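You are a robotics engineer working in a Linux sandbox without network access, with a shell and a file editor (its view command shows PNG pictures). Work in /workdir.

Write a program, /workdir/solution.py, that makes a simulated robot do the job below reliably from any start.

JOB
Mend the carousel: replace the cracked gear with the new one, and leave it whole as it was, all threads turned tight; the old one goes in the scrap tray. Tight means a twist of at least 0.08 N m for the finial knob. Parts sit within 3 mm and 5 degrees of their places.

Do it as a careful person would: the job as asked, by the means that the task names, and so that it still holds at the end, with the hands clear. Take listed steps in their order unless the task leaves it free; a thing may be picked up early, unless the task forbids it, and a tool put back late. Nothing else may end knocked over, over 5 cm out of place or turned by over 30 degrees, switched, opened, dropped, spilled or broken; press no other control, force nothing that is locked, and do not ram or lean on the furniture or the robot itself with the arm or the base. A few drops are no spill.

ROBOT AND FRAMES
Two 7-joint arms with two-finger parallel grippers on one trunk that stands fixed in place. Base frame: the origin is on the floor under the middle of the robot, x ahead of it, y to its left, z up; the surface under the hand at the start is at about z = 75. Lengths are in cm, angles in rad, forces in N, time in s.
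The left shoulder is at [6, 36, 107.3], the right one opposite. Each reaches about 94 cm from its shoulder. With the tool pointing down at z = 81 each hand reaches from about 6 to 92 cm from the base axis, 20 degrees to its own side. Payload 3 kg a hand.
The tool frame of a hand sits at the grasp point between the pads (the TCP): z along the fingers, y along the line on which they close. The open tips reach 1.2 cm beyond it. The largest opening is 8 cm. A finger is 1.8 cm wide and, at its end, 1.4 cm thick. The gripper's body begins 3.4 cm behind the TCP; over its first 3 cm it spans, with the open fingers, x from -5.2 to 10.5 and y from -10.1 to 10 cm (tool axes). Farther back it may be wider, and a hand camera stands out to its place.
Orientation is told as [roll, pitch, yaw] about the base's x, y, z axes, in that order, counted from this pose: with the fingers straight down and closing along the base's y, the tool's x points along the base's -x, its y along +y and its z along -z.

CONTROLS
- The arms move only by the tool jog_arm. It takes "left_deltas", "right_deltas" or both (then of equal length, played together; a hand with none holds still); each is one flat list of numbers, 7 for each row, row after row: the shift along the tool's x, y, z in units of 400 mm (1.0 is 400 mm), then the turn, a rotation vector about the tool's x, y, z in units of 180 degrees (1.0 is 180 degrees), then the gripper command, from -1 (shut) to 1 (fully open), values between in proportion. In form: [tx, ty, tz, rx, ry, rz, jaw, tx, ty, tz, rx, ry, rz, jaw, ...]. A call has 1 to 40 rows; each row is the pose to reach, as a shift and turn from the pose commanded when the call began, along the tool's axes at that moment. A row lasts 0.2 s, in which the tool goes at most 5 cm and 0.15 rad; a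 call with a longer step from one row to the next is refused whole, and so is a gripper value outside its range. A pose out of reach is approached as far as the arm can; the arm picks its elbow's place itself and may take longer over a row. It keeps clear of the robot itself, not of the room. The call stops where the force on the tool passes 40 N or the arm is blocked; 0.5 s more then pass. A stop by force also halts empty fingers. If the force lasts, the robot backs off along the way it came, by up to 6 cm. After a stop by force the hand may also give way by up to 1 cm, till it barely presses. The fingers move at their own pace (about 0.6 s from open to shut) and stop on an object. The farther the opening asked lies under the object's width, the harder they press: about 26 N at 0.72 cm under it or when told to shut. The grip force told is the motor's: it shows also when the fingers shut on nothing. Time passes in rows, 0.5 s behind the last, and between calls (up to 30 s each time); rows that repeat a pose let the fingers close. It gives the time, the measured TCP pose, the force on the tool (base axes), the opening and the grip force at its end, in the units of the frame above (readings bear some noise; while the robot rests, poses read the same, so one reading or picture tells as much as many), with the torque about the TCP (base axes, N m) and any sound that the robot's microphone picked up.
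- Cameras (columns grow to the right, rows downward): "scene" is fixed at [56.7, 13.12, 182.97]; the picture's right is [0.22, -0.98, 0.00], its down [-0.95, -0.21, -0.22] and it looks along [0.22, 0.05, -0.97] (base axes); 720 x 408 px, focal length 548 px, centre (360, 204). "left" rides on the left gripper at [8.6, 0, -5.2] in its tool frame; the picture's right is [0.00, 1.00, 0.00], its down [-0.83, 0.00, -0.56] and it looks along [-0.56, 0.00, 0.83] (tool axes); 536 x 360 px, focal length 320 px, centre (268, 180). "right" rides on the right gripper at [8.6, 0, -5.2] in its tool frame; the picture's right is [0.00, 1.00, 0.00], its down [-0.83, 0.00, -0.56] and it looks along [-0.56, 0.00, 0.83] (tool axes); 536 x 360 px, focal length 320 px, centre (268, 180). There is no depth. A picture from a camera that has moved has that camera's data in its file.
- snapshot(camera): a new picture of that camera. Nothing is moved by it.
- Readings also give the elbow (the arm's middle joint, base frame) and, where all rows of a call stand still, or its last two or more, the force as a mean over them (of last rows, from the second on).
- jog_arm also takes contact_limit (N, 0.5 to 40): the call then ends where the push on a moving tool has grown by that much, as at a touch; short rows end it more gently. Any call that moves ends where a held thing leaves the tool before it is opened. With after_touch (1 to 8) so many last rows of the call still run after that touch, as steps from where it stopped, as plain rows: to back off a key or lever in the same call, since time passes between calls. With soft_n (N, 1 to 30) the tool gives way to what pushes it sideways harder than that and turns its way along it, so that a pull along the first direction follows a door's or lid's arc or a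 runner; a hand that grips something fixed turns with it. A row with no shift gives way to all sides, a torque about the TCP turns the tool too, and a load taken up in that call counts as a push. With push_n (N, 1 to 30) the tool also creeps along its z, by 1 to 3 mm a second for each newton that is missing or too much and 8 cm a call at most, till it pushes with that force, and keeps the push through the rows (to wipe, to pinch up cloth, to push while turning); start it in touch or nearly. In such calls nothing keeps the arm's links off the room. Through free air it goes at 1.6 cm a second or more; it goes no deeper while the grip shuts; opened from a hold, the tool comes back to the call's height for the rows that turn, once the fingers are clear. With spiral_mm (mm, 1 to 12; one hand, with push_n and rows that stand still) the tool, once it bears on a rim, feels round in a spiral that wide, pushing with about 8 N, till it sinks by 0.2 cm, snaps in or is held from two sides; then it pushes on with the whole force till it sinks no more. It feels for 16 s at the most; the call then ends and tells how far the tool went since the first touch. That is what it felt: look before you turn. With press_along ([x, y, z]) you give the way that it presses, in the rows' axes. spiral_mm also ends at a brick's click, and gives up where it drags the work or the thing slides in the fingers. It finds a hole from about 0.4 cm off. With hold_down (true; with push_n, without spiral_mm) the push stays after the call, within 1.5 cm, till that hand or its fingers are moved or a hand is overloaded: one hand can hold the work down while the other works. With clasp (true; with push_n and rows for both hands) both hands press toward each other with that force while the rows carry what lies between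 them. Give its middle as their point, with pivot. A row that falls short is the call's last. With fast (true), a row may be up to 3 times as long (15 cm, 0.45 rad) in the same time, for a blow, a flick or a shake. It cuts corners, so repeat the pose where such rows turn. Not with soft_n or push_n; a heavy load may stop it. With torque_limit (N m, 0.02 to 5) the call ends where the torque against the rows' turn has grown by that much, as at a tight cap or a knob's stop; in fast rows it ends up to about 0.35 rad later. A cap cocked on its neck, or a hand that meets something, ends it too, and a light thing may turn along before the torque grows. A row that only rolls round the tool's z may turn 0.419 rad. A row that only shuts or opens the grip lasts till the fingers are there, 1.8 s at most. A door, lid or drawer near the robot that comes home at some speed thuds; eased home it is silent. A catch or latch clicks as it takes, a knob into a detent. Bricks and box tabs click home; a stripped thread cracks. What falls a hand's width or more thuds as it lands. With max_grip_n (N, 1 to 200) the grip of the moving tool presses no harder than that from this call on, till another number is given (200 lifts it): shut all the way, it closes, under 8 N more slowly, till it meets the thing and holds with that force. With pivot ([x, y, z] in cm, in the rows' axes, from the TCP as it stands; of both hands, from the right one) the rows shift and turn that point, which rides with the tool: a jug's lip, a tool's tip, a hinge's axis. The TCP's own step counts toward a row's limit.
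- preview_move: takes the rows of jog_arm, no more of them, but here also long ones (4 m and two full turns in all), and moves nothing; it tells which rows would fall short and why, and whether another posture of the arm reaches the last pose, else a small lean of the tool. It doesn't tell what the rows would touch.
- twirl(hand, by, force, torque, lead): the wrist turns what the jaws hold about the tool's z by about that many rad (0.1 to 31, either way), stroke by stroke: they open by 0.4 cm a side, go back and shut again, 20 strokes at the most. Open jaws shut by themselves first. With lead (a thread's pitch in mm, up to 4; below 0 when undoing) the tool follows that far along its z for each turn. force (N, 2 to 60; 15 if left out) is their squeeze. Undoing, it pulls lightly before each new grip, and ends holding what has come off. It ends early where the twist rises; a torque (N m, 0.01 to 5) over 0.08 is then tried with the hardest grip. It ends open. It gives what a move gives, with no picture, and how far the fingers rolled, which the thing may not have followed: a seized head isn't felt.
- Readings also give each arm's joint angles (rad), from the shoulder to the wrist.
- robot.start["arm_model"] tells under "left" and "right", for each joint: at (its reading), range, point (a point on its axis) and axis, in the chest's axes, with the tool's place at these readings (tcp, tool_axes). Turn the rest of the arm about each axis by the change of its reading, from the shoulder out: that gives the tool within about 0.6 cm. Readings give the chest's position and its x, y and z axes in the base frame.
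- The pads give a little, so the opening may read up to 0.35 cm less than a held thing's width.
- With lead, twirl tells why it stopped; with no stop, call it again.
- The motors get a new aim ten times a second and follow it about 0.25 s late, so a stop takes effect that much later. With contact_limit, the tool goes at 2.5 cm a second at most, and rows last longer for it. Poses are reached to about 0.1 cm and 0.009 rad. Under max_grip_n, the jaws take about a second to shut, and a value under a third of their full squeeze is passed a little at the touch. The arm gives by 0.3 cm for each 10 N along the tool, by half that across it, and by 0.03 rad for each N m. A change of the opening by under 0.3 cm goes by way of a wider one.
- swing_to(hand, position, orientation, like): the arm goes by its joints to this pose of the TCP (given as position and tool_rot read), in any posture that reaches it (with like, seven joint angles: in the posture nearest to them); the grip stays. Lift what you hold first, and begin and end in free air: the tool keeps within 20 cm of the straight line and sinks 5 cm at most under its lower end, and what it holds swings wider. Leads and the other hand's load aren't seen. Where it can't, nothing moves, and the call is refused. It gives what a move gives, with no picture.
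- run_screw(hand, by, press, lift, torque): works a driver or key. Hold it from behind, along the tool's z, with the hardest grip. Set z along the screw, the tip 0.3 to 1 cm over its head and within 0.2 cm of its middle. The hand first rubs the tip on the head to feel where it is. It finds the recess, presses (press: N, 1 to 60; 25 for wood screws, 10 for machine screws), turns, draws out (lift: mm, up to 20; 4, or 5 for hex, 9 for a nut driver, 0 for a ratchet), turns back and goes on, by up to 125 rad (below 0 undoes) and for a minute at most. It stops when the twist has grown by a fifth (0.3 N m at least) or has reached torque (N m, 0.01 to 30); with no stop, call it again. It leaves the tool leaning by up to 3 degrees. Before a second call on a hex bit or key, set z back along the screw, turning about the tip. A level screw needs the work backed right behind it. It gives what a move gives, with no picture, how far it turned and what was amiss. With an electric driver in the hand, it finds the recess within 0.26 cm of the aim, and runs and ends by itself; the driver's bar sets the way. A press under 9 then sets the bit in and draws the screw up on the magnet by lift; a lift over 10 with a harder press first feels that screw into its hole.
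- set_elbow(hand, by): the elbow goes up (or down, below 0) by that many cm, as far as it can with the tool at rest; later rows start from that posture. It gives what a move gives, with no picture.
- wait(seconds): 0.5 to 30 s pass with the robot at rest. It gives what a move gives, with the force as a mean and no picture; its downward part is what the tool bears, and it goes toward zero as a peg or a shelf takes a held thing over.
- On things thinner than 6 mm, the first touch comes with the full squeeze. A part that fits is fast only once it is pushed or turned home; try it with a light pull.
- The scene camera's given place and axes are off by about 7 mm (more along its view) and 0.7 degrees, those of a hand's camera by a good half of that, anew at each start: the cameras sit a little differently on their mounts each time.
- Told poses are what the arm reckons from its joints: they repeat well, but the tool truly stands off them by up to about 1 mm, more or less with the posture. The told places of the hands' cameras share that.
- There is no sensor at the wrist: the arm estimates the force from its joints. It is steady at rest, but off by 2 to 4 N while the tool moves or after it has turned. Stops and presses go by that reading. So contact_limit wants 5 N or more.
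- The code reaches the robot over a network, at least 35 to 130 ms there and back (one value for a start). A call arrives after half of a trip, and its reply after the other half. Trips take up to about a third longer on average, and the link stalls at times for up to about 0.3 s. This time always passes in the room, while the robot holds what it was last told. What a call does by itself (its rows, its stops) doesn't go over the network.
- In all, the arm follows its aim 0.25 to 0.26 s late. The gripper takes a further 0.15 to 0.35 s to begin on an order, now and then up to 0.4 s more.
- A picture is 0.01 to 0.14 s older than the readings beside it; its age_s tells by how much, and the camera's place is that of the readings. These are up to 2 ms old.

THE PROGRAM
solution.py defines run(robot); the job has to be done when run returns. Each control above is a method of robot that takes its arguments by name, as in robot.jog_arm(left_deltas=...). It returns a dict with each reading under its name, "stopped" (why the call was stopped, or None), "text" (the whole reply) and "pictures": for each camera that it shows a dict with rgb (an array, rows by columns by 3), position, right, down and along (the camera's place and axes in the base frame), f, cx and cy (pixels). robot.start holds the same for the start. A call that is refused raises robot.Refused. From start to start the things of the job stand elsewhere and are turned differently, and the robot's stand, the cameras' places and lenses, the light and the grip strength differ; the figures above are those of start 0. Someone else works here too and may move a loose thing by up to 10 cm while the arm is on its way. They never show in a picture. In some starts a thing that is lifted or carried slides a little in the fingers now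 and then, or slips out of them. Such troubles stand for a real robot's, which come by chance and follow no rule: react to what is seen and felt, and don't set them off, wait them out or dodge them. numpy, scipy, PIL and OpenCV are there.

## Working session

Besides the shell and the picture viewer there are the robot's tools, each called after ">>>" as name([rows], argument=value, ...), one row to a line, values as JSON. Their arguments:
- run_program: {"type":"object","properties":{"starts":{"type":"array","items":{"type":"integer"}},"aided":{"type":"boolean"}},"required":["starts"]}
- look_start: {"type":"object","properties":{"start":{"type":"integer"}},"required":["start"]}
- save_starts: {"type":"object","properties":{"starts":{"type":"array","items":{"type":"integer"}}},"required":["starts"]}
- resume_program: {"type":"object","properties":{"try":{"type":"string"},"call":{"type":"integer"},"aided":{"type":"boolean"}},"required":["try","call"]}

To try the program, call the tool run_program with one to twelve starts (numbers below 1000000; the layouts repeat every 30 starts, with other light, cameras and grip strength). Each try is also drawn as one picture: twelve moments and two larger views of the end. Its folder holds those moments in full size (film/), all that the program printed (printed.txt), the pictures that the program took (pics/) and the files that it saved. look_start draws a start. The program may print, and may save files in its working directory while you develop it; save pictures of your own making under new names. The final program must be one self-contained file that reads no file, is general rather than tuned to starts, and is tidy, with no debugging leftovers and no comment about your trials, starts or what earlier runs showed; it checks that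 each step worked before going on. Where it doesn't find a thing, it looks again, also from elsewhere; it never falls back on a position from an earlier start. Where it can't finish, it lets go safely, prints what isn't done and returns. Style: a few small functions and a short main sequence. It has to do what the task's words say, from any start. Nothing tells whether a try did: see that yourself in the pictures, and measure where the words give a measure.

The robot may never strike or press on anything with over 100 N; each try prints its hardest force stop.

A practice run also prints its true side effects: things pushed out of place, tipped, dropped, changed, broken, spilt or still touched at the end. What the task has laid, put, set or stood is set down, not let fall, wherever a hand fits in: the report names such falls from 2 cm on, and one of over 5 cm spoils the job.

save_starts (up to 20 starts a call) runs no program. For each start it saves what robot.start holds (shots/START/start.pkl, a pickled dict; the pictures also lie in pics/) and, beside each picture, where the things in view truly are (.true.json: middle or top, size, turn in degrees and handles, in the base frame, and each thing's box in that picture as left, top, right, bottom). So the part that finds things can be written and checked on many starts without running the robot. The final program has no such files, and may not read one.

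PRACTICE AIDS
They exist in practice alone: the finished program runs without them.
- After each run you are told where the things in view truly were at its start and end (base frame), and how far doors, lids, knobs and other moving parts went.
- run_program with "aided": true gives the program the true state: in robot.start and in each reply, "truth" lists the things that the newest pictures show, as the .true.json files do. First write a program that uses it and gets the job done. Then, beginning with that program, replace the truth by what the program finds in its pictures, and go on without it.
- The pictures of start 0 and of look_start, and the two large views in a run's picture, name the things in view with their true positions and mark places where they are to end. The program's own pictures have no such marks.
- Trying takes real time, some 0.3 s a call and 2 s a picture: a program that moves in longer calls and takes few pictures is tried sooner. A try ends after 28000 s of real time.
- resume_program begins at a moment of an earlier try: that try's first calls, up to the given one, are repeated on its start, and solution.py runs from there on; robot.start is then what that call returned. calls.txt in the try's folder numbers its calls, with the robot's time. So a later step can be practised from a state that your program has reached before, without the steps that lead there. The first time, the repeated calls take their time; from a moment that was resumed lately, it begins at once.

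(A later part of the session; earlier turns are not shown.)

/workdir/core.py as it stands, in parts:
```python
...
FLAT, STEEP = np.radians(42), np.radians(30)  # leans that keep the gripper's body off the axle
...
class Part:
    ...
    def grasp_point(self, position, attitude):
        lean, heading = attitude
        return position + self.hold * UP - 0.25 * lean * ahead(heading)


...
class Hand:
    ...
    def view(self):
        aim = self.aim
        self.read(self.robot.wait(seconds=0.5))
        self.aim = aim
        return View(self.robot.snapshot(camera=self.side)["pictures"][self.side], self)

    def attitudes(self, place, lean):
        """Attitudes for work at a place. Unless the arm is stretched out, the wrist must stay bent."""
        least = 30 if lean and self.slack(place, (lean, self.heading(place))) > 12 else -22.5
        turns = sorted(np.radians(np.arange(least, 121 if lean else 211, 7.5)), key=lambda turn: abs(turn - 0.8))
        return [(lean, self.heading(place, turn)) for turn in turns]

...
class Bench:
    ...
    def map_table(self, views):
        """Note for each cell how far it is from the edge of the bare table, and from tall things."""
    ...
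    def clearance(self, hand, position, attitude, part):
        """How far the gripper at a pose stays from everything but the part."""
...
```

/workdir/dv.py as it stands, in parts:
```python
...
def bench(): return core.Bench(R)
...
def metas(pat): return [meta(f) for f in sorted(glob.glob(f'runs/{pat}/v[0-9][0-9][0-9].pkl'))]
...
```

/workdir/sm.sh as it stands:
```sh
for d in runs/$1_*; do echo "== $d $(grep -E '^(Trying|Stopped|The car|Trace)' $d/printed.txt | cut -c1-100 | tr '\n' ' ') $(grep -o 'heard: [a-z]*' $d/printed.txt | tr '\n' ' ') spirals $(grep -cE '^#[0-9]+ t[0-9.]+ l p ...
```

>>> run_program(starts=[65,67,74,51,69,64,73,70,72,53,55,63])

```text
start 65: the program ran to its end; ended at 836 s after 453 calls; force stops 0; side effects: none; picture: runs/043_start65/film.png
truly, at the start (base frame, cm): carousel base middle [78.7, 18.8, 82.2], turned -96.0 degrees; base lid middle [78.7, 18.8, 78.6], turned -96.0 degrees; car platform middle [78.7, 18.8, 82.8], turned -96.0 degrees; striped canopy middle [78.7, 18.8, 86.5], turned -96.0 degrees; new gear middle [73.1, 31.7, 75.9], turned 76.0 degrees; finial knob middle [78.7, 18.8, 89.8], turned -96.0 degrees; scrap tray top [84.5, -1.7, 75.4], turned -73.0 degrees; scrap tray middle [84.5, -1.7, 76.5], turned -73.0 degrees
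truly, at the end (base frame, cm): carousel base middle [78.8, 18.9, 82.2], turned -99.0 degrees; base lid middle [78.8, 18.9, 78.6], turned -95.0 degrees; car platform middle [78.8, 18.9, 82.8], turned -95.0 degrees; striped canopy middle [78.8, 19.0, 86.5], turned -100.0 degrees; finial knob middle [78.8, 18.9, 89.8], turned -171.0 degrees; cracked gear middle [84.4, -1.5, 76.3], turned 168.0 degrees; scrap tray top [84.5, -1.7, 75.4], turned -73.0 degrees

start 67: the program ran to its end; ended at 856 s after 434 calls; force stops 0; side effects: none; picture: runs/043_start67/film.png
truly, at the start (base frame, cm): carousel base middle [74.7, 20.0, 82.2], turned -97.0 degrees; base lid middle [74.7, 20.0, 78.6], turned -97.0 degrees; car platform middle [74.7, 20.0, 82.8], turned -97.0 degrees; striped canopy middle [74.7, 20.0, 86.5], turned -97.0 degrees; new gear middle [72.7, -1.1, 75.9], turned -72.0 degrees; finial knob middle [74.7, 20.0, 89.8], turned -97.0 degrees; scrap tray top [83.0, 2.0, 75.4], turned 177.0 degrees; scrap tray middle [83.0, 2.0, 76.5], turned 177.0 degrees
truly, at the end (base frame, cm): carousel base middle [74.7, 20.1, 82.2], turned -108.0 degrees; base lid middle [74.7, 20.2, 78.6], turned -99.0 degrees; car platform middle [74.7, 20.2, 82.8], turned -96.0 degrees; striped canopy middle [74.7, 20.1, 86.5], turned -97.0 degrees; finial knob middle [74.7, 20.1, 89.8], turned -169.0 degrees; cracked gear middle [83.2, 2.0, 76.3], turned -159.0 degrees; scrap tray top [83.0, 2.0, 75.4], turned 177.0 degrees

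start 74: the program ran to its end; ended at 833 s after 439 calls; force stops 0; side effects: none; picture: runs/043_start74/film.png
truly, at the start (base frame, cm): carousel base middle [74.8, 20.9, 82.2], turned -48.0 degrees; base lid middle [74.8, 20.9, 78.6], turned -48.0 degrees; car platform middle [74.8, 20.9, 82.8], turned -48.0 degrees; striped canopy middle [74.8, 20.9, 86.5], turned -48.0 degrees; new gear middle [87.8, 18.8, 75.9], turned -109.0 degrees; finial knob middle [74.8, 20.9, 89.8], turned -48.0 degrees; scrap tray top [74.4, -6.0, 75.4], turned -87.0 degrees
truly, at the end (base frame, cm): carousel base middle [74.7, 20.7, 82.2], turned -50.0 degrees; base lid middle [74.7, 20.8, 78.6], turned -49.0 degrees; car platform middle [74.8, 20.7, 82.8], turned -50.0 degrees; striped canopy middle [74.8, 20.7, 86.5], turned -50.0 degrees; finial knob middle [74.7, 20.7, 89.8], turned -130.0 degrees; cracked gear middle [74.3, -6.0, 76.3], turned -73.0 degrees; scrap tray top [74.4, -6.0, 75.4], turned -87.0 degrees

start 51: the program ran to its end; ended at 878 s after 465 calls; force stops 0; side effects: none; picture: runs/043_start51/film.png
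truly, at the start (base frame, cm): carousel base middle [74.2, 14.7, 82.2], turned -81.0 degrees; base lid middle [74.2, 14.7, 78.6], turned -81.0 degrees; car platform middle [74.2, 14.7, 82.8], turned -81.0 degrees; striped canopy middle [74.2, 14.7, 86.5], turned -81.0 degrees; new gear middle [68.9, 25.3, 75.9], turned 167.0 degrees; finial knob middle [74.2, 14.7, 89.8], turned -81.0 degrees; scrap tray top [70.6, -9.0, 75.4], turned 79.0 degrees; scrap tray middle [70.6, -9.0, 76.5], turned 79.0 degrees
truly, at the end (base frame, cm): carousel base middle [74.4, 14.5, 82.2], turned -80.0 degrees; base lid middle [74.4, 14.5, 78.6], turned -79.0 degrees; car platform middle [74.4, 14.5, 82.8], turned -80.0 degrees; striped canopy middle [74.4, 14.5, 86.5], turned -80.0 degrees; finial knob middle [74.4, 14.5, 89.8], turned -149.0 degrees; cracked gear middle [70.6, -9.0, 76.3], turned -80.0 degrees; scrap tray top [70.6, -9.0, 75.4], turned 79.0 degrees

start 69: the program ran to its end; ended at 879 s after 461 calls; force stops 0; side effects: none; picture: runs/043_start69/film.png
truly, at the start (base frame, cm): carousel base middle [68.8, 16.8, 82.2], turned -126.0 degrees; base lid middle [68.8, 16.8, 78.6], turned -126.0 degrees; car platform middle [68.8, 16.8, 82.8], turned -126.0 degrees; striped canopy middle [68.8, 16.8, 86.5], turned -126.0 degrees; new gear middle [74.4, -2.1, 75.9], turned 7.0 degrees; finial knob middle [68.8, 16.8, 89.8], turned -126.0 degrees; scrap tray top [79.3, -14.8, 75.4], turned -115.0 degrees; scrap tray middle [79.3, -14.8, 76.5], turned -115.0 degrees
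truly, at the end (base frame, cm): carousel base middle [68.5, 16.7, 82.2], turned -126.0 degrees; base lid middle [68.5, 16.7, 78.6], turned -124.0 degrees; car platform middle [68.5, 16.7, 82.8], turned -125.0 degrees; striped canopy middle [68.5, 16.7, 86.5], turned -125.0 degrees; finial knob middle [68.5, 16.7, 89.8], turned 151.0 degrees; cracked gear middle [79.4, -14.9, 76.3], turned -114.0 degrees; scrap tray top [79.3, -14.8, 75.4], turned -115.0 degrees

start 64: the program ran to its end; ended at 882 s after 451 calls; force stops 0; side effects: none; picture: runs/043_start64/film.png
truly, at the start (base frame, cm): carousel base middle [83.5, 19.8, 82.2], turned -138.0 degrees; base lid middle [83.5, 19.8, 78.6], turned -138.0 degrees; car platform middle [83.5, 19.8, 82.8], turned -138.0 degrees; striped canopy middle [83.5, 19.8, 86.5], turned -138.0 degrees; new gear middle [85.2, 37.2, 75.9], turned -119.0 degrees; finial knob middle [83.5, 19.8, 89.8], turned -138.0 degrees; scrap tray top [70.4, -6.0, 75.4], turned -118.0 degrees; scrap tray middle [70.4, -6.0, 76.5], turned -118.0 degrees
truly, at the end (base frame, cm): carousel base middle [83.6, 19.8, 82.2], turned -142.0 degrees; base lid middle [83.6, 19.9, 78.6], turned -139.0 degrees; car platform middle [83.6, 19.9, 82.8], turned -137.0 degrees; striped canopy middle [83.6, 19.9, 86.5], turned -138.0 degrees; finial knob middle [83.6, 19.8, 89.8], turned 159.0 degrees; cracked gear middle [70.0, -6.0, 76.3], turned -171.0 degrees; scrap tray top [70.4, -6.0, 75.4], turned -118.0 degrees

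start 73: the program ran to its end; ended at 1344 s after 639 calls; force stops 0; side effects: none; picture: runs/043_start73/film.png
truly, at the start (base frame, cm): carousel base middle [80.9, 10.0, 82.2], turned -101.0 degrees; base lid middle [80.9, 10.0, 78.6], turned -101.0 degrees; car platform middle [80.9, 10.0, 82.8], turned -101.0 degrees; striped canopy middle [80.9, 10.0, 86.5], turned -101.0 degrees; new gear middle [84.0, 23.1, 75.9], turned 90.0 degrees; finial knob middle [80.9, 10.0, 89.8], turned -101.0 degrees; scrap tray top [83.6, -13.1, 75.4], turned -98.0 degrees
truly, at the end (base frame, cm): carousel base middle [80.9, 10.0, 82.2], turned -103.0 degrees; base lid middle [80.9, 10.0, 78.6], turned -102.0 degrees; car platform middle [80.9, 10.0, 82.8], turned -101.0 degrees; striped canopy middle [80.9, 10.0, 86.5], turned -101.0 degrees; finial knob middle [80.9, 10.0, 89.8], turned 22.0 degrees; cracked gear middle [84.0, -13.0, 76.3], turned -120.0 degrees; scrap tray top [83.6, -13.1, 75.4], turned -98.0 degrees

start 70: the program ran to its end; ended at 871 s after 442 calls; force stops 0; side effects: none; picture: runs/043_start70/film.png
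truly, at the start (base frame, cm): carousel base middle [77.0, 12.3, 82.2], turned -82.0 degrees; base lid middle [77.0, 12.3, 78.6], turned -82.0 degrees; car platform middle [77.0, 12.3, 82.8], turned -82.0 degrees; striped canopy middle [77.0, 12.3, 86.5], turned -82.0 degrees; new gear middle [76.2, 27.8, 75.9], turned 39.0 degrees; finial knob middle [77.0, 12.3, 89.8], turned -82.0 degrees; scrap tray top [75.5, -13.0, 75.4], turned -118.0 degrees; scrap tray middle [75.5, -13.0, 76.5], turned -118.0 degrees
truly, at the end (base frame, cm): carousel base middle [77.0, 12.3, 82.2], turned -82.0 degrees; base lid middle [77.0, 12.2, 78.6], turned -84.0 degrees; car platform middle [77.0, 12.2, 82.8], turned -82.0 degrees; striped canopy middle [77.0, 12.2, 86.5], turned -81.0 degrees; finial knob middle [77.0, 12.3, 89.8], turned -157.0 degrees; cracked gear middle [75.4, -13.0, 76.3], turned -96.0 degrees; scrap tray top [75.5, -13.0, 75.4], turned -118.0 degrees

start 72: the program ran to its end; ended at 1436 s after 761 calls; force stops 0; side effects: ca finial on the floor; picture: runs/043_start72/film.png
truly, at the start (base frame, cm): carousel base middle [80.9, 28.7, 82.2], turned -67.0 degrees; base lid middle [80.9, 28.7, 78.6], turned -67.0 degrees; car platform middle [80.9, 28.7, 82.8], turned -67.0 degrees; striped canopy middle [80.9, 28.7, 86.5], turned -67.0 degrees; new gear middle [69.9, 15.9, 75.9], turned 174.0 degrees; finial knob middle [80.9, 28.7, 89.8], turned -67.0 degrees; scrap tray top [79.2, -5.8, 75.4], turned -64.0 degrees; scrap tray middle [79.2, -5.8, 76.5], turned -64.0 degrees
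truly, at the end (base frame, cm): carousel base middle [80.8, 28.7, 82.2], turned -66.0 degrees; base lid middle [80.8, 28.7, 78.6], turned -66.0 degrees; car platform middle [80.8, 28.7, 82.8], turned -66.0 degrees; striped canopy middle [80.8, 28.8, 86.5], turned -66.0 degrees; new gear middle [68.7, 17.3, 75.9], turned 176.0 degrees; scrap tray top [79.2, -5.8, 75.4], turned -64.0 degrees

start 53: the program ran to its end; ended at 837 s after 423 calls; force stops 0; side effects: none; picture: runs/043_start53/film.png
truly, at the start (base frame, cm): carousel base middle [80.1, 19.9, 82.2], turned 180.0 degrees; base lid middle [80.1, 19.9, 78.6], turned 180.0 degrees; car platform middle [80.1, 19.9, 82.8], turned 180.0 degrees; striped canopy middle [80.1, 19.9, 86.5], turned 180.0 degrees; new gear middle [81.1, 35.3, 75.9], turned 111.0 degrees; finial knob middle [80.1, 19.9, 89.8], turned 180.0 degrees; scrap tray top [73.3, -9.3, 75.4], turned -53.0 degrees; scrap tray middle [73.3, -9.3, 76.5], turned -53.0 degrees
truly, at the end (base frame, cm): carousel base middle [80.0, 19.9, 82.2], turned 177.0 degrees; base lid middle [80.0, 20.0, 78.6], turned 179.0 degrees; car platform middle [80.0, 19.9, 82.8], turned -180.0 degrees; striped canopy middle [80.0, 19.9, 86.5], turned -180.0 degrees; finial knob middle [80.0, 19.9, 89.8], turned 41.0 degrees; cracked gear middle [73.3, -9.1, 76.3], turned -171.0 degrees; scrap tray top [73.3, -9.3, 75.4], turned -53.0 degrees

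start 55: the program ran to its end; ended at 884 s after 437 calls; force stops 0; side effects: none; picture: runs/043_start55/film.png
truly, at the start (base frame, cm): carousel base middle [75.0, 15.1, 82.2], turned -130.0 degrees; base lid middle [75.0, 15.1, 78.6], turned -130.0 degrees; car platform middle [75.0, 15.1, 82.8], turned -130.0 degrees; striped canopy middle [75.0, 15.1, 86.5], turned -130.0 degrees; new gear middle [72.5, 29.7, 75.9], turned -104.0 degrees; finial knob middle [75.0, 15.1, 89.8], turned -130.0 degrees; scrap tray top [83.2, -11.8, 75.4], turned -91.0 degrees
truly, at the end (base frame, cm): carousel base middle [74.8, 15.0, 82.2], turned -127.0 degrees; base lid middle [74.8, 15.0, 78.6], turned -130.0 degrees; car platform middle [74.8, 15.0, 82.8], turned -131.0 degrees; striped canopy middle [74.8, 15.0, 86.5], turned -135.0 degrees; finial knob middle [74.8, 15.0, 89.8], turned 91.0 degrees; cracked gear middle [82.9, -12.1, 76.3], turned 148.0 degrees; scrap tray top [83.2, -11.8, 75.4], turned -91.0 degrees

start 63: the program ran to its end; ended at 505 s after 265 calls; force stops 0; side effects: none; picture: runs/043_start63/film.png
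truly, at the start (base frame, cm): carousel base middle [78.9, 9.5, 82.2], turned -71.0 degrees; base lid middle [78.9, 9.5, 78.6], turned -71.0 degrees; car platform middle [78.9, 9.5, 82.8], turned -71.0 degrees; striped canopy middle [78.9, 9.5, 86.5], turned -71.0 degrees; new gear middle [84.3, 31.1, 75.9], turned -112.0 degrees; finial knob middle [78.9, 9.5, 89.8], turned -71.0 degrees; scrap tray top [85.7, -20.1, 75.4], turned -55.0 degrees; scrap tray middle [85.7, -20.1, 76.5], turned -55.0 degrees
truly, at the end (base frame, cm): carousel base middle [79.2, 9.1, 82.2], turned -62.0 degrees; green drive gear middle [71.7, 59.6, 76.3], turned 14.0 degrees; base lid middle [71.0, -4.4, 76.0], turned -75.0 degrees; car platform middle [71.0, 38.0, 78.1], turned -41.0 degrees; striped canopy middle [70.9, 23.5, 77.1], turned -69.0 degrees; finial knob middle [71.1, 50.1, 76.1], turned -92.0 degrees; cracked gear middle [85.5, -20.5, 76.3], turned -123.0 degrees; scrap tray top [85.7, -20.1, 75.4], turned -55.0 degrees
```

```bash
cd /workdir; bash sm.sh 043 | grep . | cut -c1-900
```

```text
== runs/043_start51 Trying again: the lid has moved. The carousel is mended.   spirals 2 nips 5 oor 0
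set1 0.2, put7 0.22, 
== runs/043_start53 The carousel is mended.   spirals 0 nips 2 oor 0
== runs/043_start55 The carousel is mended.   spirals 1 nips 2 oor 0
put11 0.35, 
== runs/043_start63 Trying again: the green gear has moved. Stopped because no hand reaches the green gear. Not done: rebuilding the carousel with the new gear,   spirals 0 nips -1 oor 0
== runs/043_start64 The carousel is mended.   spirals 0 nips 3 oor 0
set2 0.35, set7 0.15, 
== runs/043_start65 Trying again: the platform has moved. The carousel is mended.   spirals 0 nips 5 oor 0
set2 0.41, put11 0.38, 
== runs/043_start67 The carousel is mended.   spirals 2 nips 3 oor 0
set6 0.45, put11 0.28, 
== runs/043_start69 The carousel is mended.   spirals 0 nips 5 oor 0
pre10 0.16, put11 0.23, pre14 0.16, 
== runs/043_start70 The carousel is mended.   spirals 1 nips 5 oor 0
put11 0.41, 
== runs/043_start72 Trying again: the fingers are empty. Trying again: a part is badly held. Trying again: a part is badly held. Trying again: a part is badly held. Trying again: a part is badly held. Trying again: a part is badly held. Trying again: a part is badly held. Trying again: a part is badly held. Trying again: a part is badly held. Trying again: a part is badly held. Trying again: a part is badly held. Trying again: a part is badly held. Trying again: a part is badly held. Trying again: a part is badly held. Trying again: a part is badly held. Trying again: a part is badly held. Stopped because the finial could not be handled. Not done: taking the carousel apart, scrapping the   heard: thud  spirals 0 nips -1 oor 0
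== runs/043_start73 Trying again: the fingers are empty. Trying again: the fingers are empty. The carousel is mended.  heard: thud  spirals 1 nips 2 oor 0
set2 0.46, set3 0.44, set4 0.8, set5 0.76, set6 0.53, put20 0.28, 
== runs/043_start74 The carousel is mended.   spirals 0 nips 5 oor 0
```

```bash
cd /workdir && tail -32 runs/043_start63/printed.txt | cut -c1-210 | grep .
```

```text
#244 snap view<view_from<look<confirm  | 
   sight base [[79.5, 9.0]] max 0.93
   fit base [79.33  9.05 74.96] d [-0.17  0.05  0.  ] ang [-107.9    0.     0. ] share 1.00
   fit axle [79.29  9.01 74.96] d [-0.04 -0.04  0.  ] ang [0. 0. 0.] share 1.00
#245 t477.2 l move<travel<view_from<look p[74.22 47.58 93.47] F[0.9 0.3 0.8] gap 8.0 g0.1 q[ 0.3  0.5 -0.4  1.9 -0.9  0.5 -1.4]  
#247 snap view<view_from<look<confirm  | 
   sight green gear [[76.5, 51.0]] max 1.16
   fit green gear [76.55 50.82 74.96] d [ 0.05 -0.18  0.  ] ang [-0.  0.  0.] share 1.00
#248 t481.0 l move<travel<grasp<take p[76.59 50.59 93.65] F[1.3 1.2 1.1] gap 3.22 g0.0 q[ 0.2  0.8 -0.4  1.4 -0.5  1.2 -1.2]  
#249 t482.9 l move<grasp<take<handle p[76.55 50.62 80.99] F[0.2 0.7 1.2] gap 3.22 g0.0 q[ 0.2  1.  -0.4  1.3 -0.5  1.1 -1.1]  
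#251 snap view<grasp<take<handle  | 
   fit green gear [76.55 50.82 74.96] d [ 0. -0.  0.] ang [-0.  0.  0.] share 0.00
Trying again: the green gear has moved.
#252 t486.1 l move<level<rise<view_from p[76.55 50.62 93.47] F[0.8 1.2 0.1] gap 3.22 g0.1 q[ 0.2  0.8 -0.4  1.4 -0.5  1.2 -1.2]  
#253 t489.8 l move<travel<view_from<look p[75.64  7.45 93.54] F[0.8 0.3 2.6] gap 8.0 g0.0 q[ 0.6  0.6 -0.2  1.6 -0.9  0.6 -1.5]  
#255 snap view<view_from<look<confirm  | 
   sight base [[79.5, 9.0]] max 0.94
   fit base [79.37  9.05 74.96] d [-0.13  0.05  0.  ] ang [-105.4    0.     0. ] share 1.00
   fit axle [79.32  9.02 74.96] d [-0.05 -0.03  0.  ] ang [0. 0. 0.] share 1.00
#256 t493.9 l move<travel<view_from<look p[74.3  47.48 93.43] F[ 0.9 -0.4  0.4] gap 8.0 g0.1 q[ 0.3  0.5 -0.4  1.9 -0.9  0.5 -1.4]  
#258 snap view<view_from<look<confirm  | 
   sight green gear [[72.0, 59.5]] max 1.18
#259 t497.5 l move<travel<view_from<look p[ 74.35  47.41 107.92] F[-0.7  1.3 -0.5] gap 8.0 g0.0 q[ 0.2  0.3 -0.3  1.9 -0.8  0.7 -1.7]  
#261 snap view<view_from<look<locate  | 
   sight green gear [[72.0, 59.5]] max 1.17
#262 t501.2 l move<travel<view_from<look p[70.27 55.89 93.51] F[ 0.8 -0.1  1. ] gap 8.0 g0.0 q[ 0.2  0.5 -0.5  2.  -0.9  0.4 -1.4]  
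#264 snap view<view_from<look<confirm  | 
   sight green gear [[72.0, 59.5]] max 1.16
   fit green gear [71.84 59.45 74.96] d [-0.16 -0.05  0.  ] ang [-0.  0.  0.] share 1.00
Stopped because no hand reaches the green gear. Not done: rebuilding the carousel with the new gear, tightening the finial, standing the carousel as it was.
#265 t505.3 l move<travel<rest p[ 52.02  43.95 115.95] F[0.6 0.4 0.7] gap 8.0 g0.2 q[ 0.4 -0.5 -0.3  2.4 -1.   1.1 -1.5]  
                                                                                                                                                                                                                  
```

```bash
cd /workdir && grep -n "Trying" runs/043_start72/printed.txt | head -3; awk 'NR>=88 && NR<=165' runs/043_start72/printed.txt | cut -c1-260 | sed 's/ q\[[^]]*\]//' | grep .
```

```text
98:Trying again: the fingers are empty.
393:Trying again: a part is badly held.
413:Trying again: a part is badly held.
#94 t166.3 l jaws<stroke<unscrew<carry p[80.69 28.79 90.55] F[ 0.9 -1.1  0. ] gap 2.36 g10.8  
#95 t167.4 l roll<stroke<unscrew<carry p[80.7  28.78 90.55] F[-1.  -0.9  4.6] gap 2.36 g10.8  
#96 t170.8 l roll<stroke<unscrew<carry p[80.79 28.84 90.57] F[ 1.1 -0.4  0. ] gap 2.36 g10.8  
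#97 t172.9 l jaws<stroke<unscrew<carry p[80.78 28.84 90.57] F[ 1.7 -3.9 -6. ] gap 3.46 g0.0  
#98 t176.3 l roll<stroke<unscrew<carry p[80.72 28.74 90.66] F[-0.1 -1.2 -0.4] gap 3.46 g0.0  
#99 t177.7 l jaws<unscrew<carry<set_down p[80.72 28.75 90.64] F[-0.8 -0.7  0.5] gap 2.32 g28.1  
#100 t181.1 l roll<unscrew<carry<set_down p[80.7  28.81 91.89] F[ 0.7 -1.7 -0.6] gap 2.32 g28.6  
#102 snap view<unscrew<carry<set_down  | 
   fit canopy [80.64 28.86 84.34] d [-0.07  0.09 -0.02] ang [-6.8  0.   0. ] share 0.94
#103 t183.7 l move<level<carry<set_down p[80.71 28.76 95.47] F[ 0.5 -1.2  1.4] gap 0.0 g22.3  
Trying again: the fingers are empty.
#104 t185.2 l jaws<let_go<handle<take_apart p[80.71 28.76 95.46] F[ 1.3 -1.7 -0.1] gap 3.8 g0.1  ['heard: thud, thud, thud']
#105 t186.6 l move<travel<view_from<circle p[80.7  28.77 93.51] F[ 0.7 -1.8  0.4] gap 7.99 g0.0  
#107 snap view<view_from<circle<examine  | 
#108 t192.2 l move<travel<view_from<circle p[80.67 28.77 93.45] F[-1.1 -2.8 -1.2] gap 7.99 g0.1  
#109 t196.6 l move<travel<view_from<circle p[80.67 28.77 93.46] F[ 2.3 -2.7 -2.8] gap 7.99 g0.1  
#111 snap view<view_from<circle<examine  | 
#112 t201.1 l move<travel<view_from<circle p[80.75 28.75 93.54] F[ 0.9 -2.5 -2.3] gap 7.99 g0.1  
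#114 snap view<view_from<circle<examine  | 
#115 t205.8 l move<travel<view_from<circle p[80.73 28.72 93.49] F[ 0.2 -2.  -0.7] gap 7.99 g0.0  
#117 snap view<view_from<circle<examine  | 
POSTURE finial share 0.57 [80.66 28.82 88.57] tilt 0 way 0 true None
#118 t211.6 l move<travel<view_from<look p[77.63 26.25 93.52] F[-0.1 -3.1  0.2] gap 7.99 g0.1  
#120 snap view<view_from<look<confirm  | 
   sight finial [[77.5, 26.5], [82.0, 25.0], [77.0, 31.0], [80.5, 33.5]] max 0.71
#121 t214.4 l move<travel<view_from<look p[ 77.63  26.23 107.94] F[-0.7 -2.5  0.7] gap 7.99 g0.1  
#123 snap view<view_from<look<locate  | 
   sight finial [[81.5, 24.5], [75.5, 25.0], [74.5, 31.0], [80.0, 35.5]] max 0.71
#124 t217.3 l move<travel<view_from<look p[78.27 22.13 93.61] F[-0.8 -2.6  0.4] gap 7.99 g0.0  
#126 snap view<view_from<look<confirm  | 
   sight finial [[81.0, 23.0], [81.5, 27.5], [77.5, 29.5], [75.0, 25.5]] max 0.70
#127 t221.1 l move<travel<view_from<circle p[80.98 23.07 93.45] F[ 1.6  0.3 -0.5] gap 7.99 g0.1  
#129 snap view<view_from<circle<examine  | 
#130 t226.6 l move<travel<view_from<circle p[80.98 23.02 93.52] F[ 1.8 -2.  -0.7] gap 7.99 g0.0  
#131 t231.1 l move<travel<view_from<circle p[80.99 22.97 93.46] F[ 0.3 -0.8 -4.5] gap 7.99 g0.0  
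#133 snap view<view_from<circle<examine  | 
#134 t235.7 l move<travel<view_from<circle p[81.04 22.99 93.52] F[ 1.6 -1.8 -0.3] gap 7.99 g0.1  
#136 snap view<view_from<circle<examine  | 
#137 t240.2 l move<travel<view_from<circle p[81.02 22.99 93.49] F[ 1.7 -1.2 -0.5] gap 7.99 g0.0  
#139 snap view<view_from<circle<examine  | 
POSTURE finial share 0.50 [81.19 23.06 76.68] tilt 180 way 0 true None
#140 t246.4 l move<travel<view_from<look p[72.2  22.66 93.48] F[ 1.2 -2.2  2.3] gap 7.99 g0.0  
#142 snap view<view_from<look<confirm  | 
   sight finial [[76.5, 26.5], [80.5, 28.5], [84.0, 23.0], [80.5, 33.0]] max 0.72
#143 t250.3 l move<travel<view_from<circle p[76.52 26.51 93.44] F[ 0.4 -0.9  0.4] gap 7.99 g0.0  
#145 snap view<view_from<circle<examine  | 
#146 t255.9 l move<travel<view_from<circle p[76.57 26.43 93.53] F[ 1.8 -1.5 -1.5] gap 7.99 g0.1  
#147 t260.3 l move<travel<view_from<circle p[76.53 26.52 93.45] F[ 0.1 -3.3 -3.5] gap 7.99 g0.0  
#149 snap view<view_from<circle<examine  | 
#150 t264.9 l move<travel<view_from<circle p[76.48 26.49 93.54] F[ 0.7 -0.3 -2.5] gap 7.99 g0.0  
#152 snap view<view_from<circle<examine  | 
#153 t269.4 l move<travel<view_from<circle p[76.47 26.48 93.45] F[-0.2 -1.2 -0.7] gap 7.99 g0.1  
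#155 snap view<view_from<circle<examine  | 
POSTURE finial share 0.36 [76.4  27.17 76.92] tilt 180 way 0 true None
#156 t275.5 l move<travel<view_from<look p[71.43 28.32 93.47] F[ 0.1 -3.3  1.1] gap 7.99 g0.1  
#158 snap view<view_from<look<confirm  | 
   sight finial [[76.5, 30.0], [81.0, 29.5], [77.5, 23.5], [82.0, 36.0]] max 0.70
#159 t279.3 l move<travel<view_from<circle p[76.47 30.02 93.53] F[ 0.  -0.9 -0.6] gap 7.99 g0.0  
#161 snap view<view_from<circle<examine  | 
#162 t284.9 l move<travel<view_from<circle p[76.49 29.98 93.56] F[-0.6 -1.3 -1.8] gap 7.99 g0.0  
#163 t289.3 l move<travel<view_from<circle p[76.53 30.02 93.45] F[ 3.  -3.4 -4.3] gap 7.99 g0.0  
#165 snap view<view_from<circle<examine  | 
#166 t293.8 l move<travel<view_from<circle p[76.53 29.98 93.47] F[ 2.1 -1.7 -2. ] gap 7.99 g0.0  
#168 snap view<view_from<circle<examine  | 
#169 t298.5 l move<travel<view_from<circle p[76.47 30.02 93.55] F[ 0.4 -0.5  1.1] gap 7.99 g0.0  
#171 snap view<view_from<circle<examine  | 
POSTURE finial share 0.40 [76.36 30.71 75.91] tilt 180 way 0 true None
#172 t304.5 l move<travel<view_from<look p[ 69.26  35.11 107.96] F[ 0.  -4.5  1.2] gap 7.99 g0.0  
#174 snap view<view_from<look<locate  | 
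   sight finial [[83.0, 30.5], [77.5, 22.5], [88.5, 30.5], [84.0, 19.5]] max 0.87
#175 t308.2 l move<travel<view_from<look p[79.98 27.92 93.5 ] F[-0.1 -0.8  0.5] gap 7.99 g0.0  
#177 snap view<view_from<look<confirm  | 
   sight finial [[83.0, 30.5], [85.5, 34.0], [79.0, 32.5], [88.0, 26.0]] max 0.85
#178 t312.3 l move<travel<view_from<circle p[83.   30.58 93.51] F[ 2.3 -2.5 -0.2] gap 7.99 g0.1  
#180 snap view<view_from<circle<examine  | 
#181 t317.9 l move<travel<view_from<circle p[83.01 30.52 93.5 ] F[ 1.4 -2.8 -1.7] gap 7.99 g0.0  
#182 t322.2 l move<travel<view_from<circle p[82.99 30.55 93.53] F[ 2.  -2.1 -5. ] gap 7.99 g0.0  
#184 snap view<view_from<circle<examine  | 
```

View /workdir/runs/043_start72/film.png

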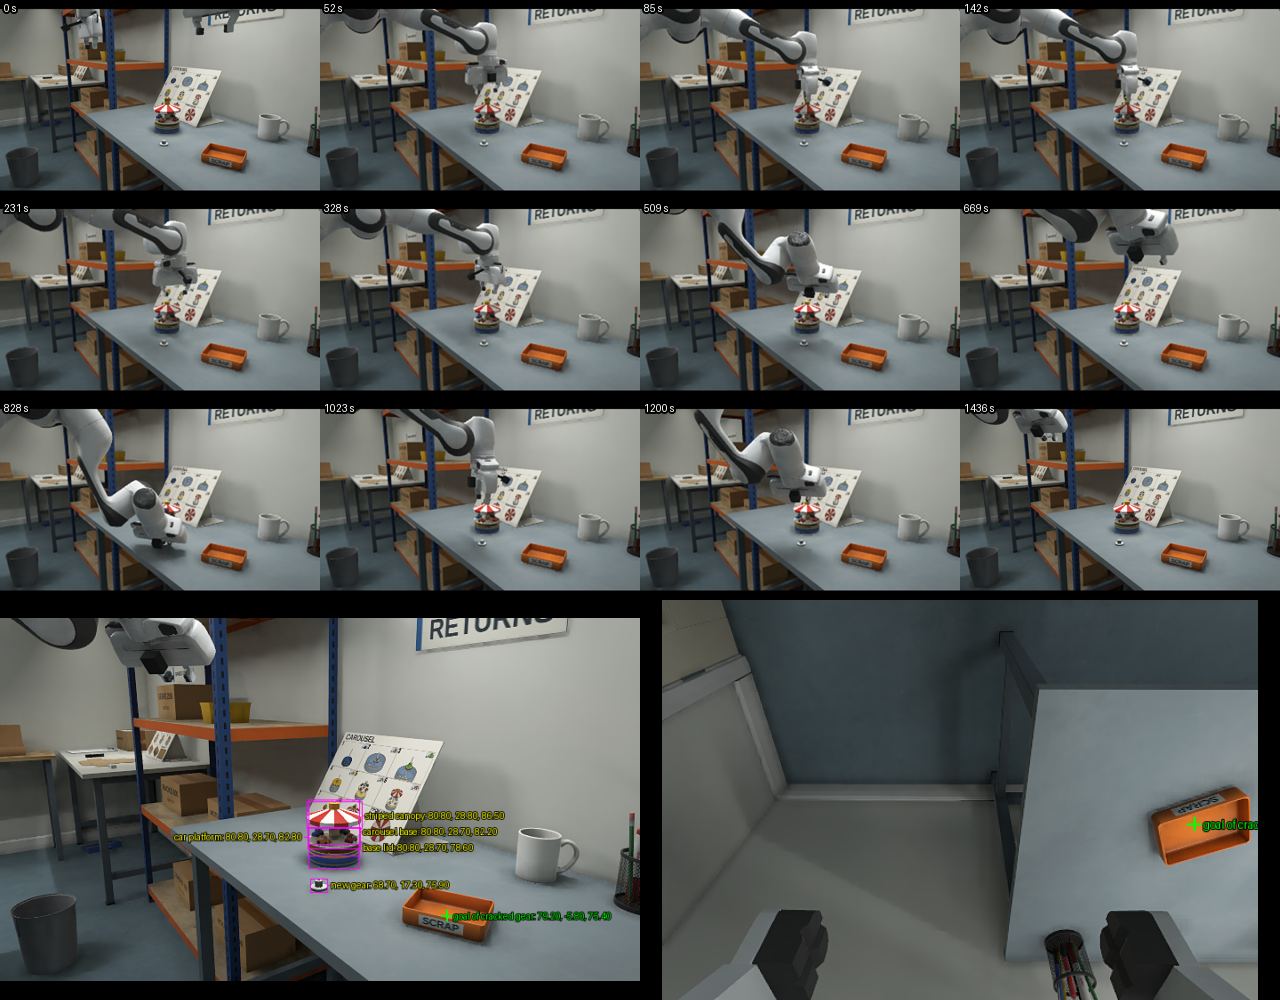

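```bash
cd /workdir; grep -n "POSTURE\|Trying" runs/043_start72/printed.txt | tail -32 | head -8 | cut -c1-200; python - <<'E'
from t28 import *
ms=metas('043_start63'); m=ms[-1]
b=bench()
o=next(m for m in ms if 'grasp' in m['who'])
for p in b.things: p.position=o['things'][p.name][0]
b.table=o['table']; b.map_table([view(m) for m in ms[:4]])
for p in b.things: p.position=m['things'][p.name][0]
b.stack=[p for p in b.things if p.name in m['stack']]
for lean in FLAT,0:
    print([round(float(b.clearance(b.left,b.drive.grasp_point(b.drive.position,a),a,b.drive)),1) for a in b.left.attitudes(b.drive.position,lean)])
b.to_clutter=b.to_clutter*0+9
for lean in FLAT,0:
    print([round(float(b.clearance(b.left,b.drive.grasp_point(b.drive.position,a),a,b.drive)),1) for a in b.left.attitudes(b.drive.position,lean)])
E
```

```text
349:POSTURE finial share 0.36 [83.61 27.2  77.  ] tilt 180 way 0 true None
362:POSTURE finial share 0.31 [78.67 29.14 75.68] tilt 180 way 0 true None
387:POSTURE finial share 0.74 [69.71 15.94 76.74] tilt 180 way 0 true None
393:Trying again: a part is badly held.
407:POSTURE finial share 0.74 [69.62 16.03 76.69] tilt 180 way 0 true None
413:Trying again: a part is badly held.
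427:POSTURE finial share 0.74 [69.55 16.15 76.73] tilt 180 way 0 true None
433:Trying again: a part is badly held.
[1.5, 1.5, 1.5, 1.4, 1.5, 1.4, 1.5, 1.5, 1.5, 1.3, 0.5, 0.5, 1.4]
[1.3, 0.7, 2.1, 0.3, 2.1, 0.1, 1.6, 0.1, 1.3, 0.1, 1.1, 0.2, 1.2, 0.4, 1.4, 0.8, 1.4, 1.5, 1.2, 1.7, 1.9, 1.5, 1.2, 1.1, 1.2, 1.4, 1.4, 1.2, 1.1, 1.3, 1.6, 2.1]
[1.5, 1.5, 1.5, 1.4, 1.5, 1.4, 1.5, 1.5, 1.5, 1.3, 0.5, 0.5, 1.4]
[1.9, 1.7, 2.2, 1.5, 2.6, 1.5, 3.0, 1.5, 3.2, 1.6, 3.4, 1.6, 3.5, 1.5, 3.5, 1.5, 2.9, 1.5, 2.5, 1.7, 1.9, 2.2, 2.6, 2.6, 2.5, 2.9, 3.5, 3.5, 3.4, 3.2, 3.0, 2.6]
```

```bash
cd /workdir && grep -n -B3 -A2 "Trying" runs/043_start73/printed.txt | cut -c1-200 | sed 's/ q\[[^]]*\]//'; grep "POSTURE\|TOUCH set" runs/043_start73/printed.txt
```

```text
112-   fit canopy [80.45 10.18 84.45] d [ 0.08 -0.01  0.03] ang [-40.3   0.    0. ] share 0.96
113-#117 t212.1 l move<level<carry<set_down p[80.35 10.2  95.42] F[ 1.8 -0.8  2.8] gap 2.28 g43.7  
114-#118 t214.4 l move<travel<carry<set_down p[79.53 18.4  95.59] F[ 0.9 -0.2  3.2] gap 0.0 g34.4 STOP stopped in row 9 (left hand): the held thing left the tool 
115:Trying again: the fingers are empty.
116-#119 t215.9 l jaws<let_go<handle<take_apart p[79.56 18.22 95.58] F[ 1.4 -2.2  3. ] gap 3.81 g0.0  
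117-#120 t218.1 l move<travel<view_from<look p[76.16 15.96 93.47] F[ 2.2 -1.2  3.2] gap 7.99 g0.1  
--
203-#213 t436.9 r jaws<close_on<pass_over<stand_up p[ 54.98   0.14 124.5 ] F[2.1 1.2 7.1] gap 0.0 g34.3  
204-#214 t439.2 r move<level<pass_over<stand_up p[ 55.04   0.01 133.67] F[-0.5 -0.9 -0.9] gap 2.52 g0.0  
205-#215 t443.2 r move<travel<rest<pass_over p[ 52.12 -44.02 115.78] F[ 0.2  0.3 -0.4] gap 2.52 g0.0  
206:Trying again: the fingers are empty.
207-#216 t447.8 l move<level<carry<set_down p[55.02  0.06 96.45] F[-1.1  4.  -0.6] gap 2.35 g44.1 STOP stopped in row 19 (left hand): the arm was blocked ['the le
208-#217 t451.1 l move<travel<carry<set_down p[65.   27.82 95.97] F[ 0.8  1.4 -0.9] gap 2.35 g44.0  ['the left wrist leant on something, up to 11 N']
POSTURE finial share 0.73 [76.57 23.48 75.48] tilt 0 way 0 true None
   TOUCH set_down 0.46
POSTURE finial share 0.70 [75.23 58.   75.45] tilt 0 way 0 true None
   TOUCH set_down 0.44
POSTURE finial share 0.74 [75.07 58.04 75.82] tilt 180 way 0 true None
   TOUCH set_down 0.8
POSTURE finial share 0.98 [76.76 60.17 77.17] tilt 180 way 0 true None
   TOUCH set_down 0.76
POSTURE finial share 0.87 [72.61  0.04 75.02] tilt 0 way 0 true None
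   TOUCH set_down 0.53
   TOUCH set_down -0.07
   TOUCH set_down -0.01
   TOUCH set_down 0.03
   TOUCH set_down 0.0
   TOUCH set_down -0.01
```

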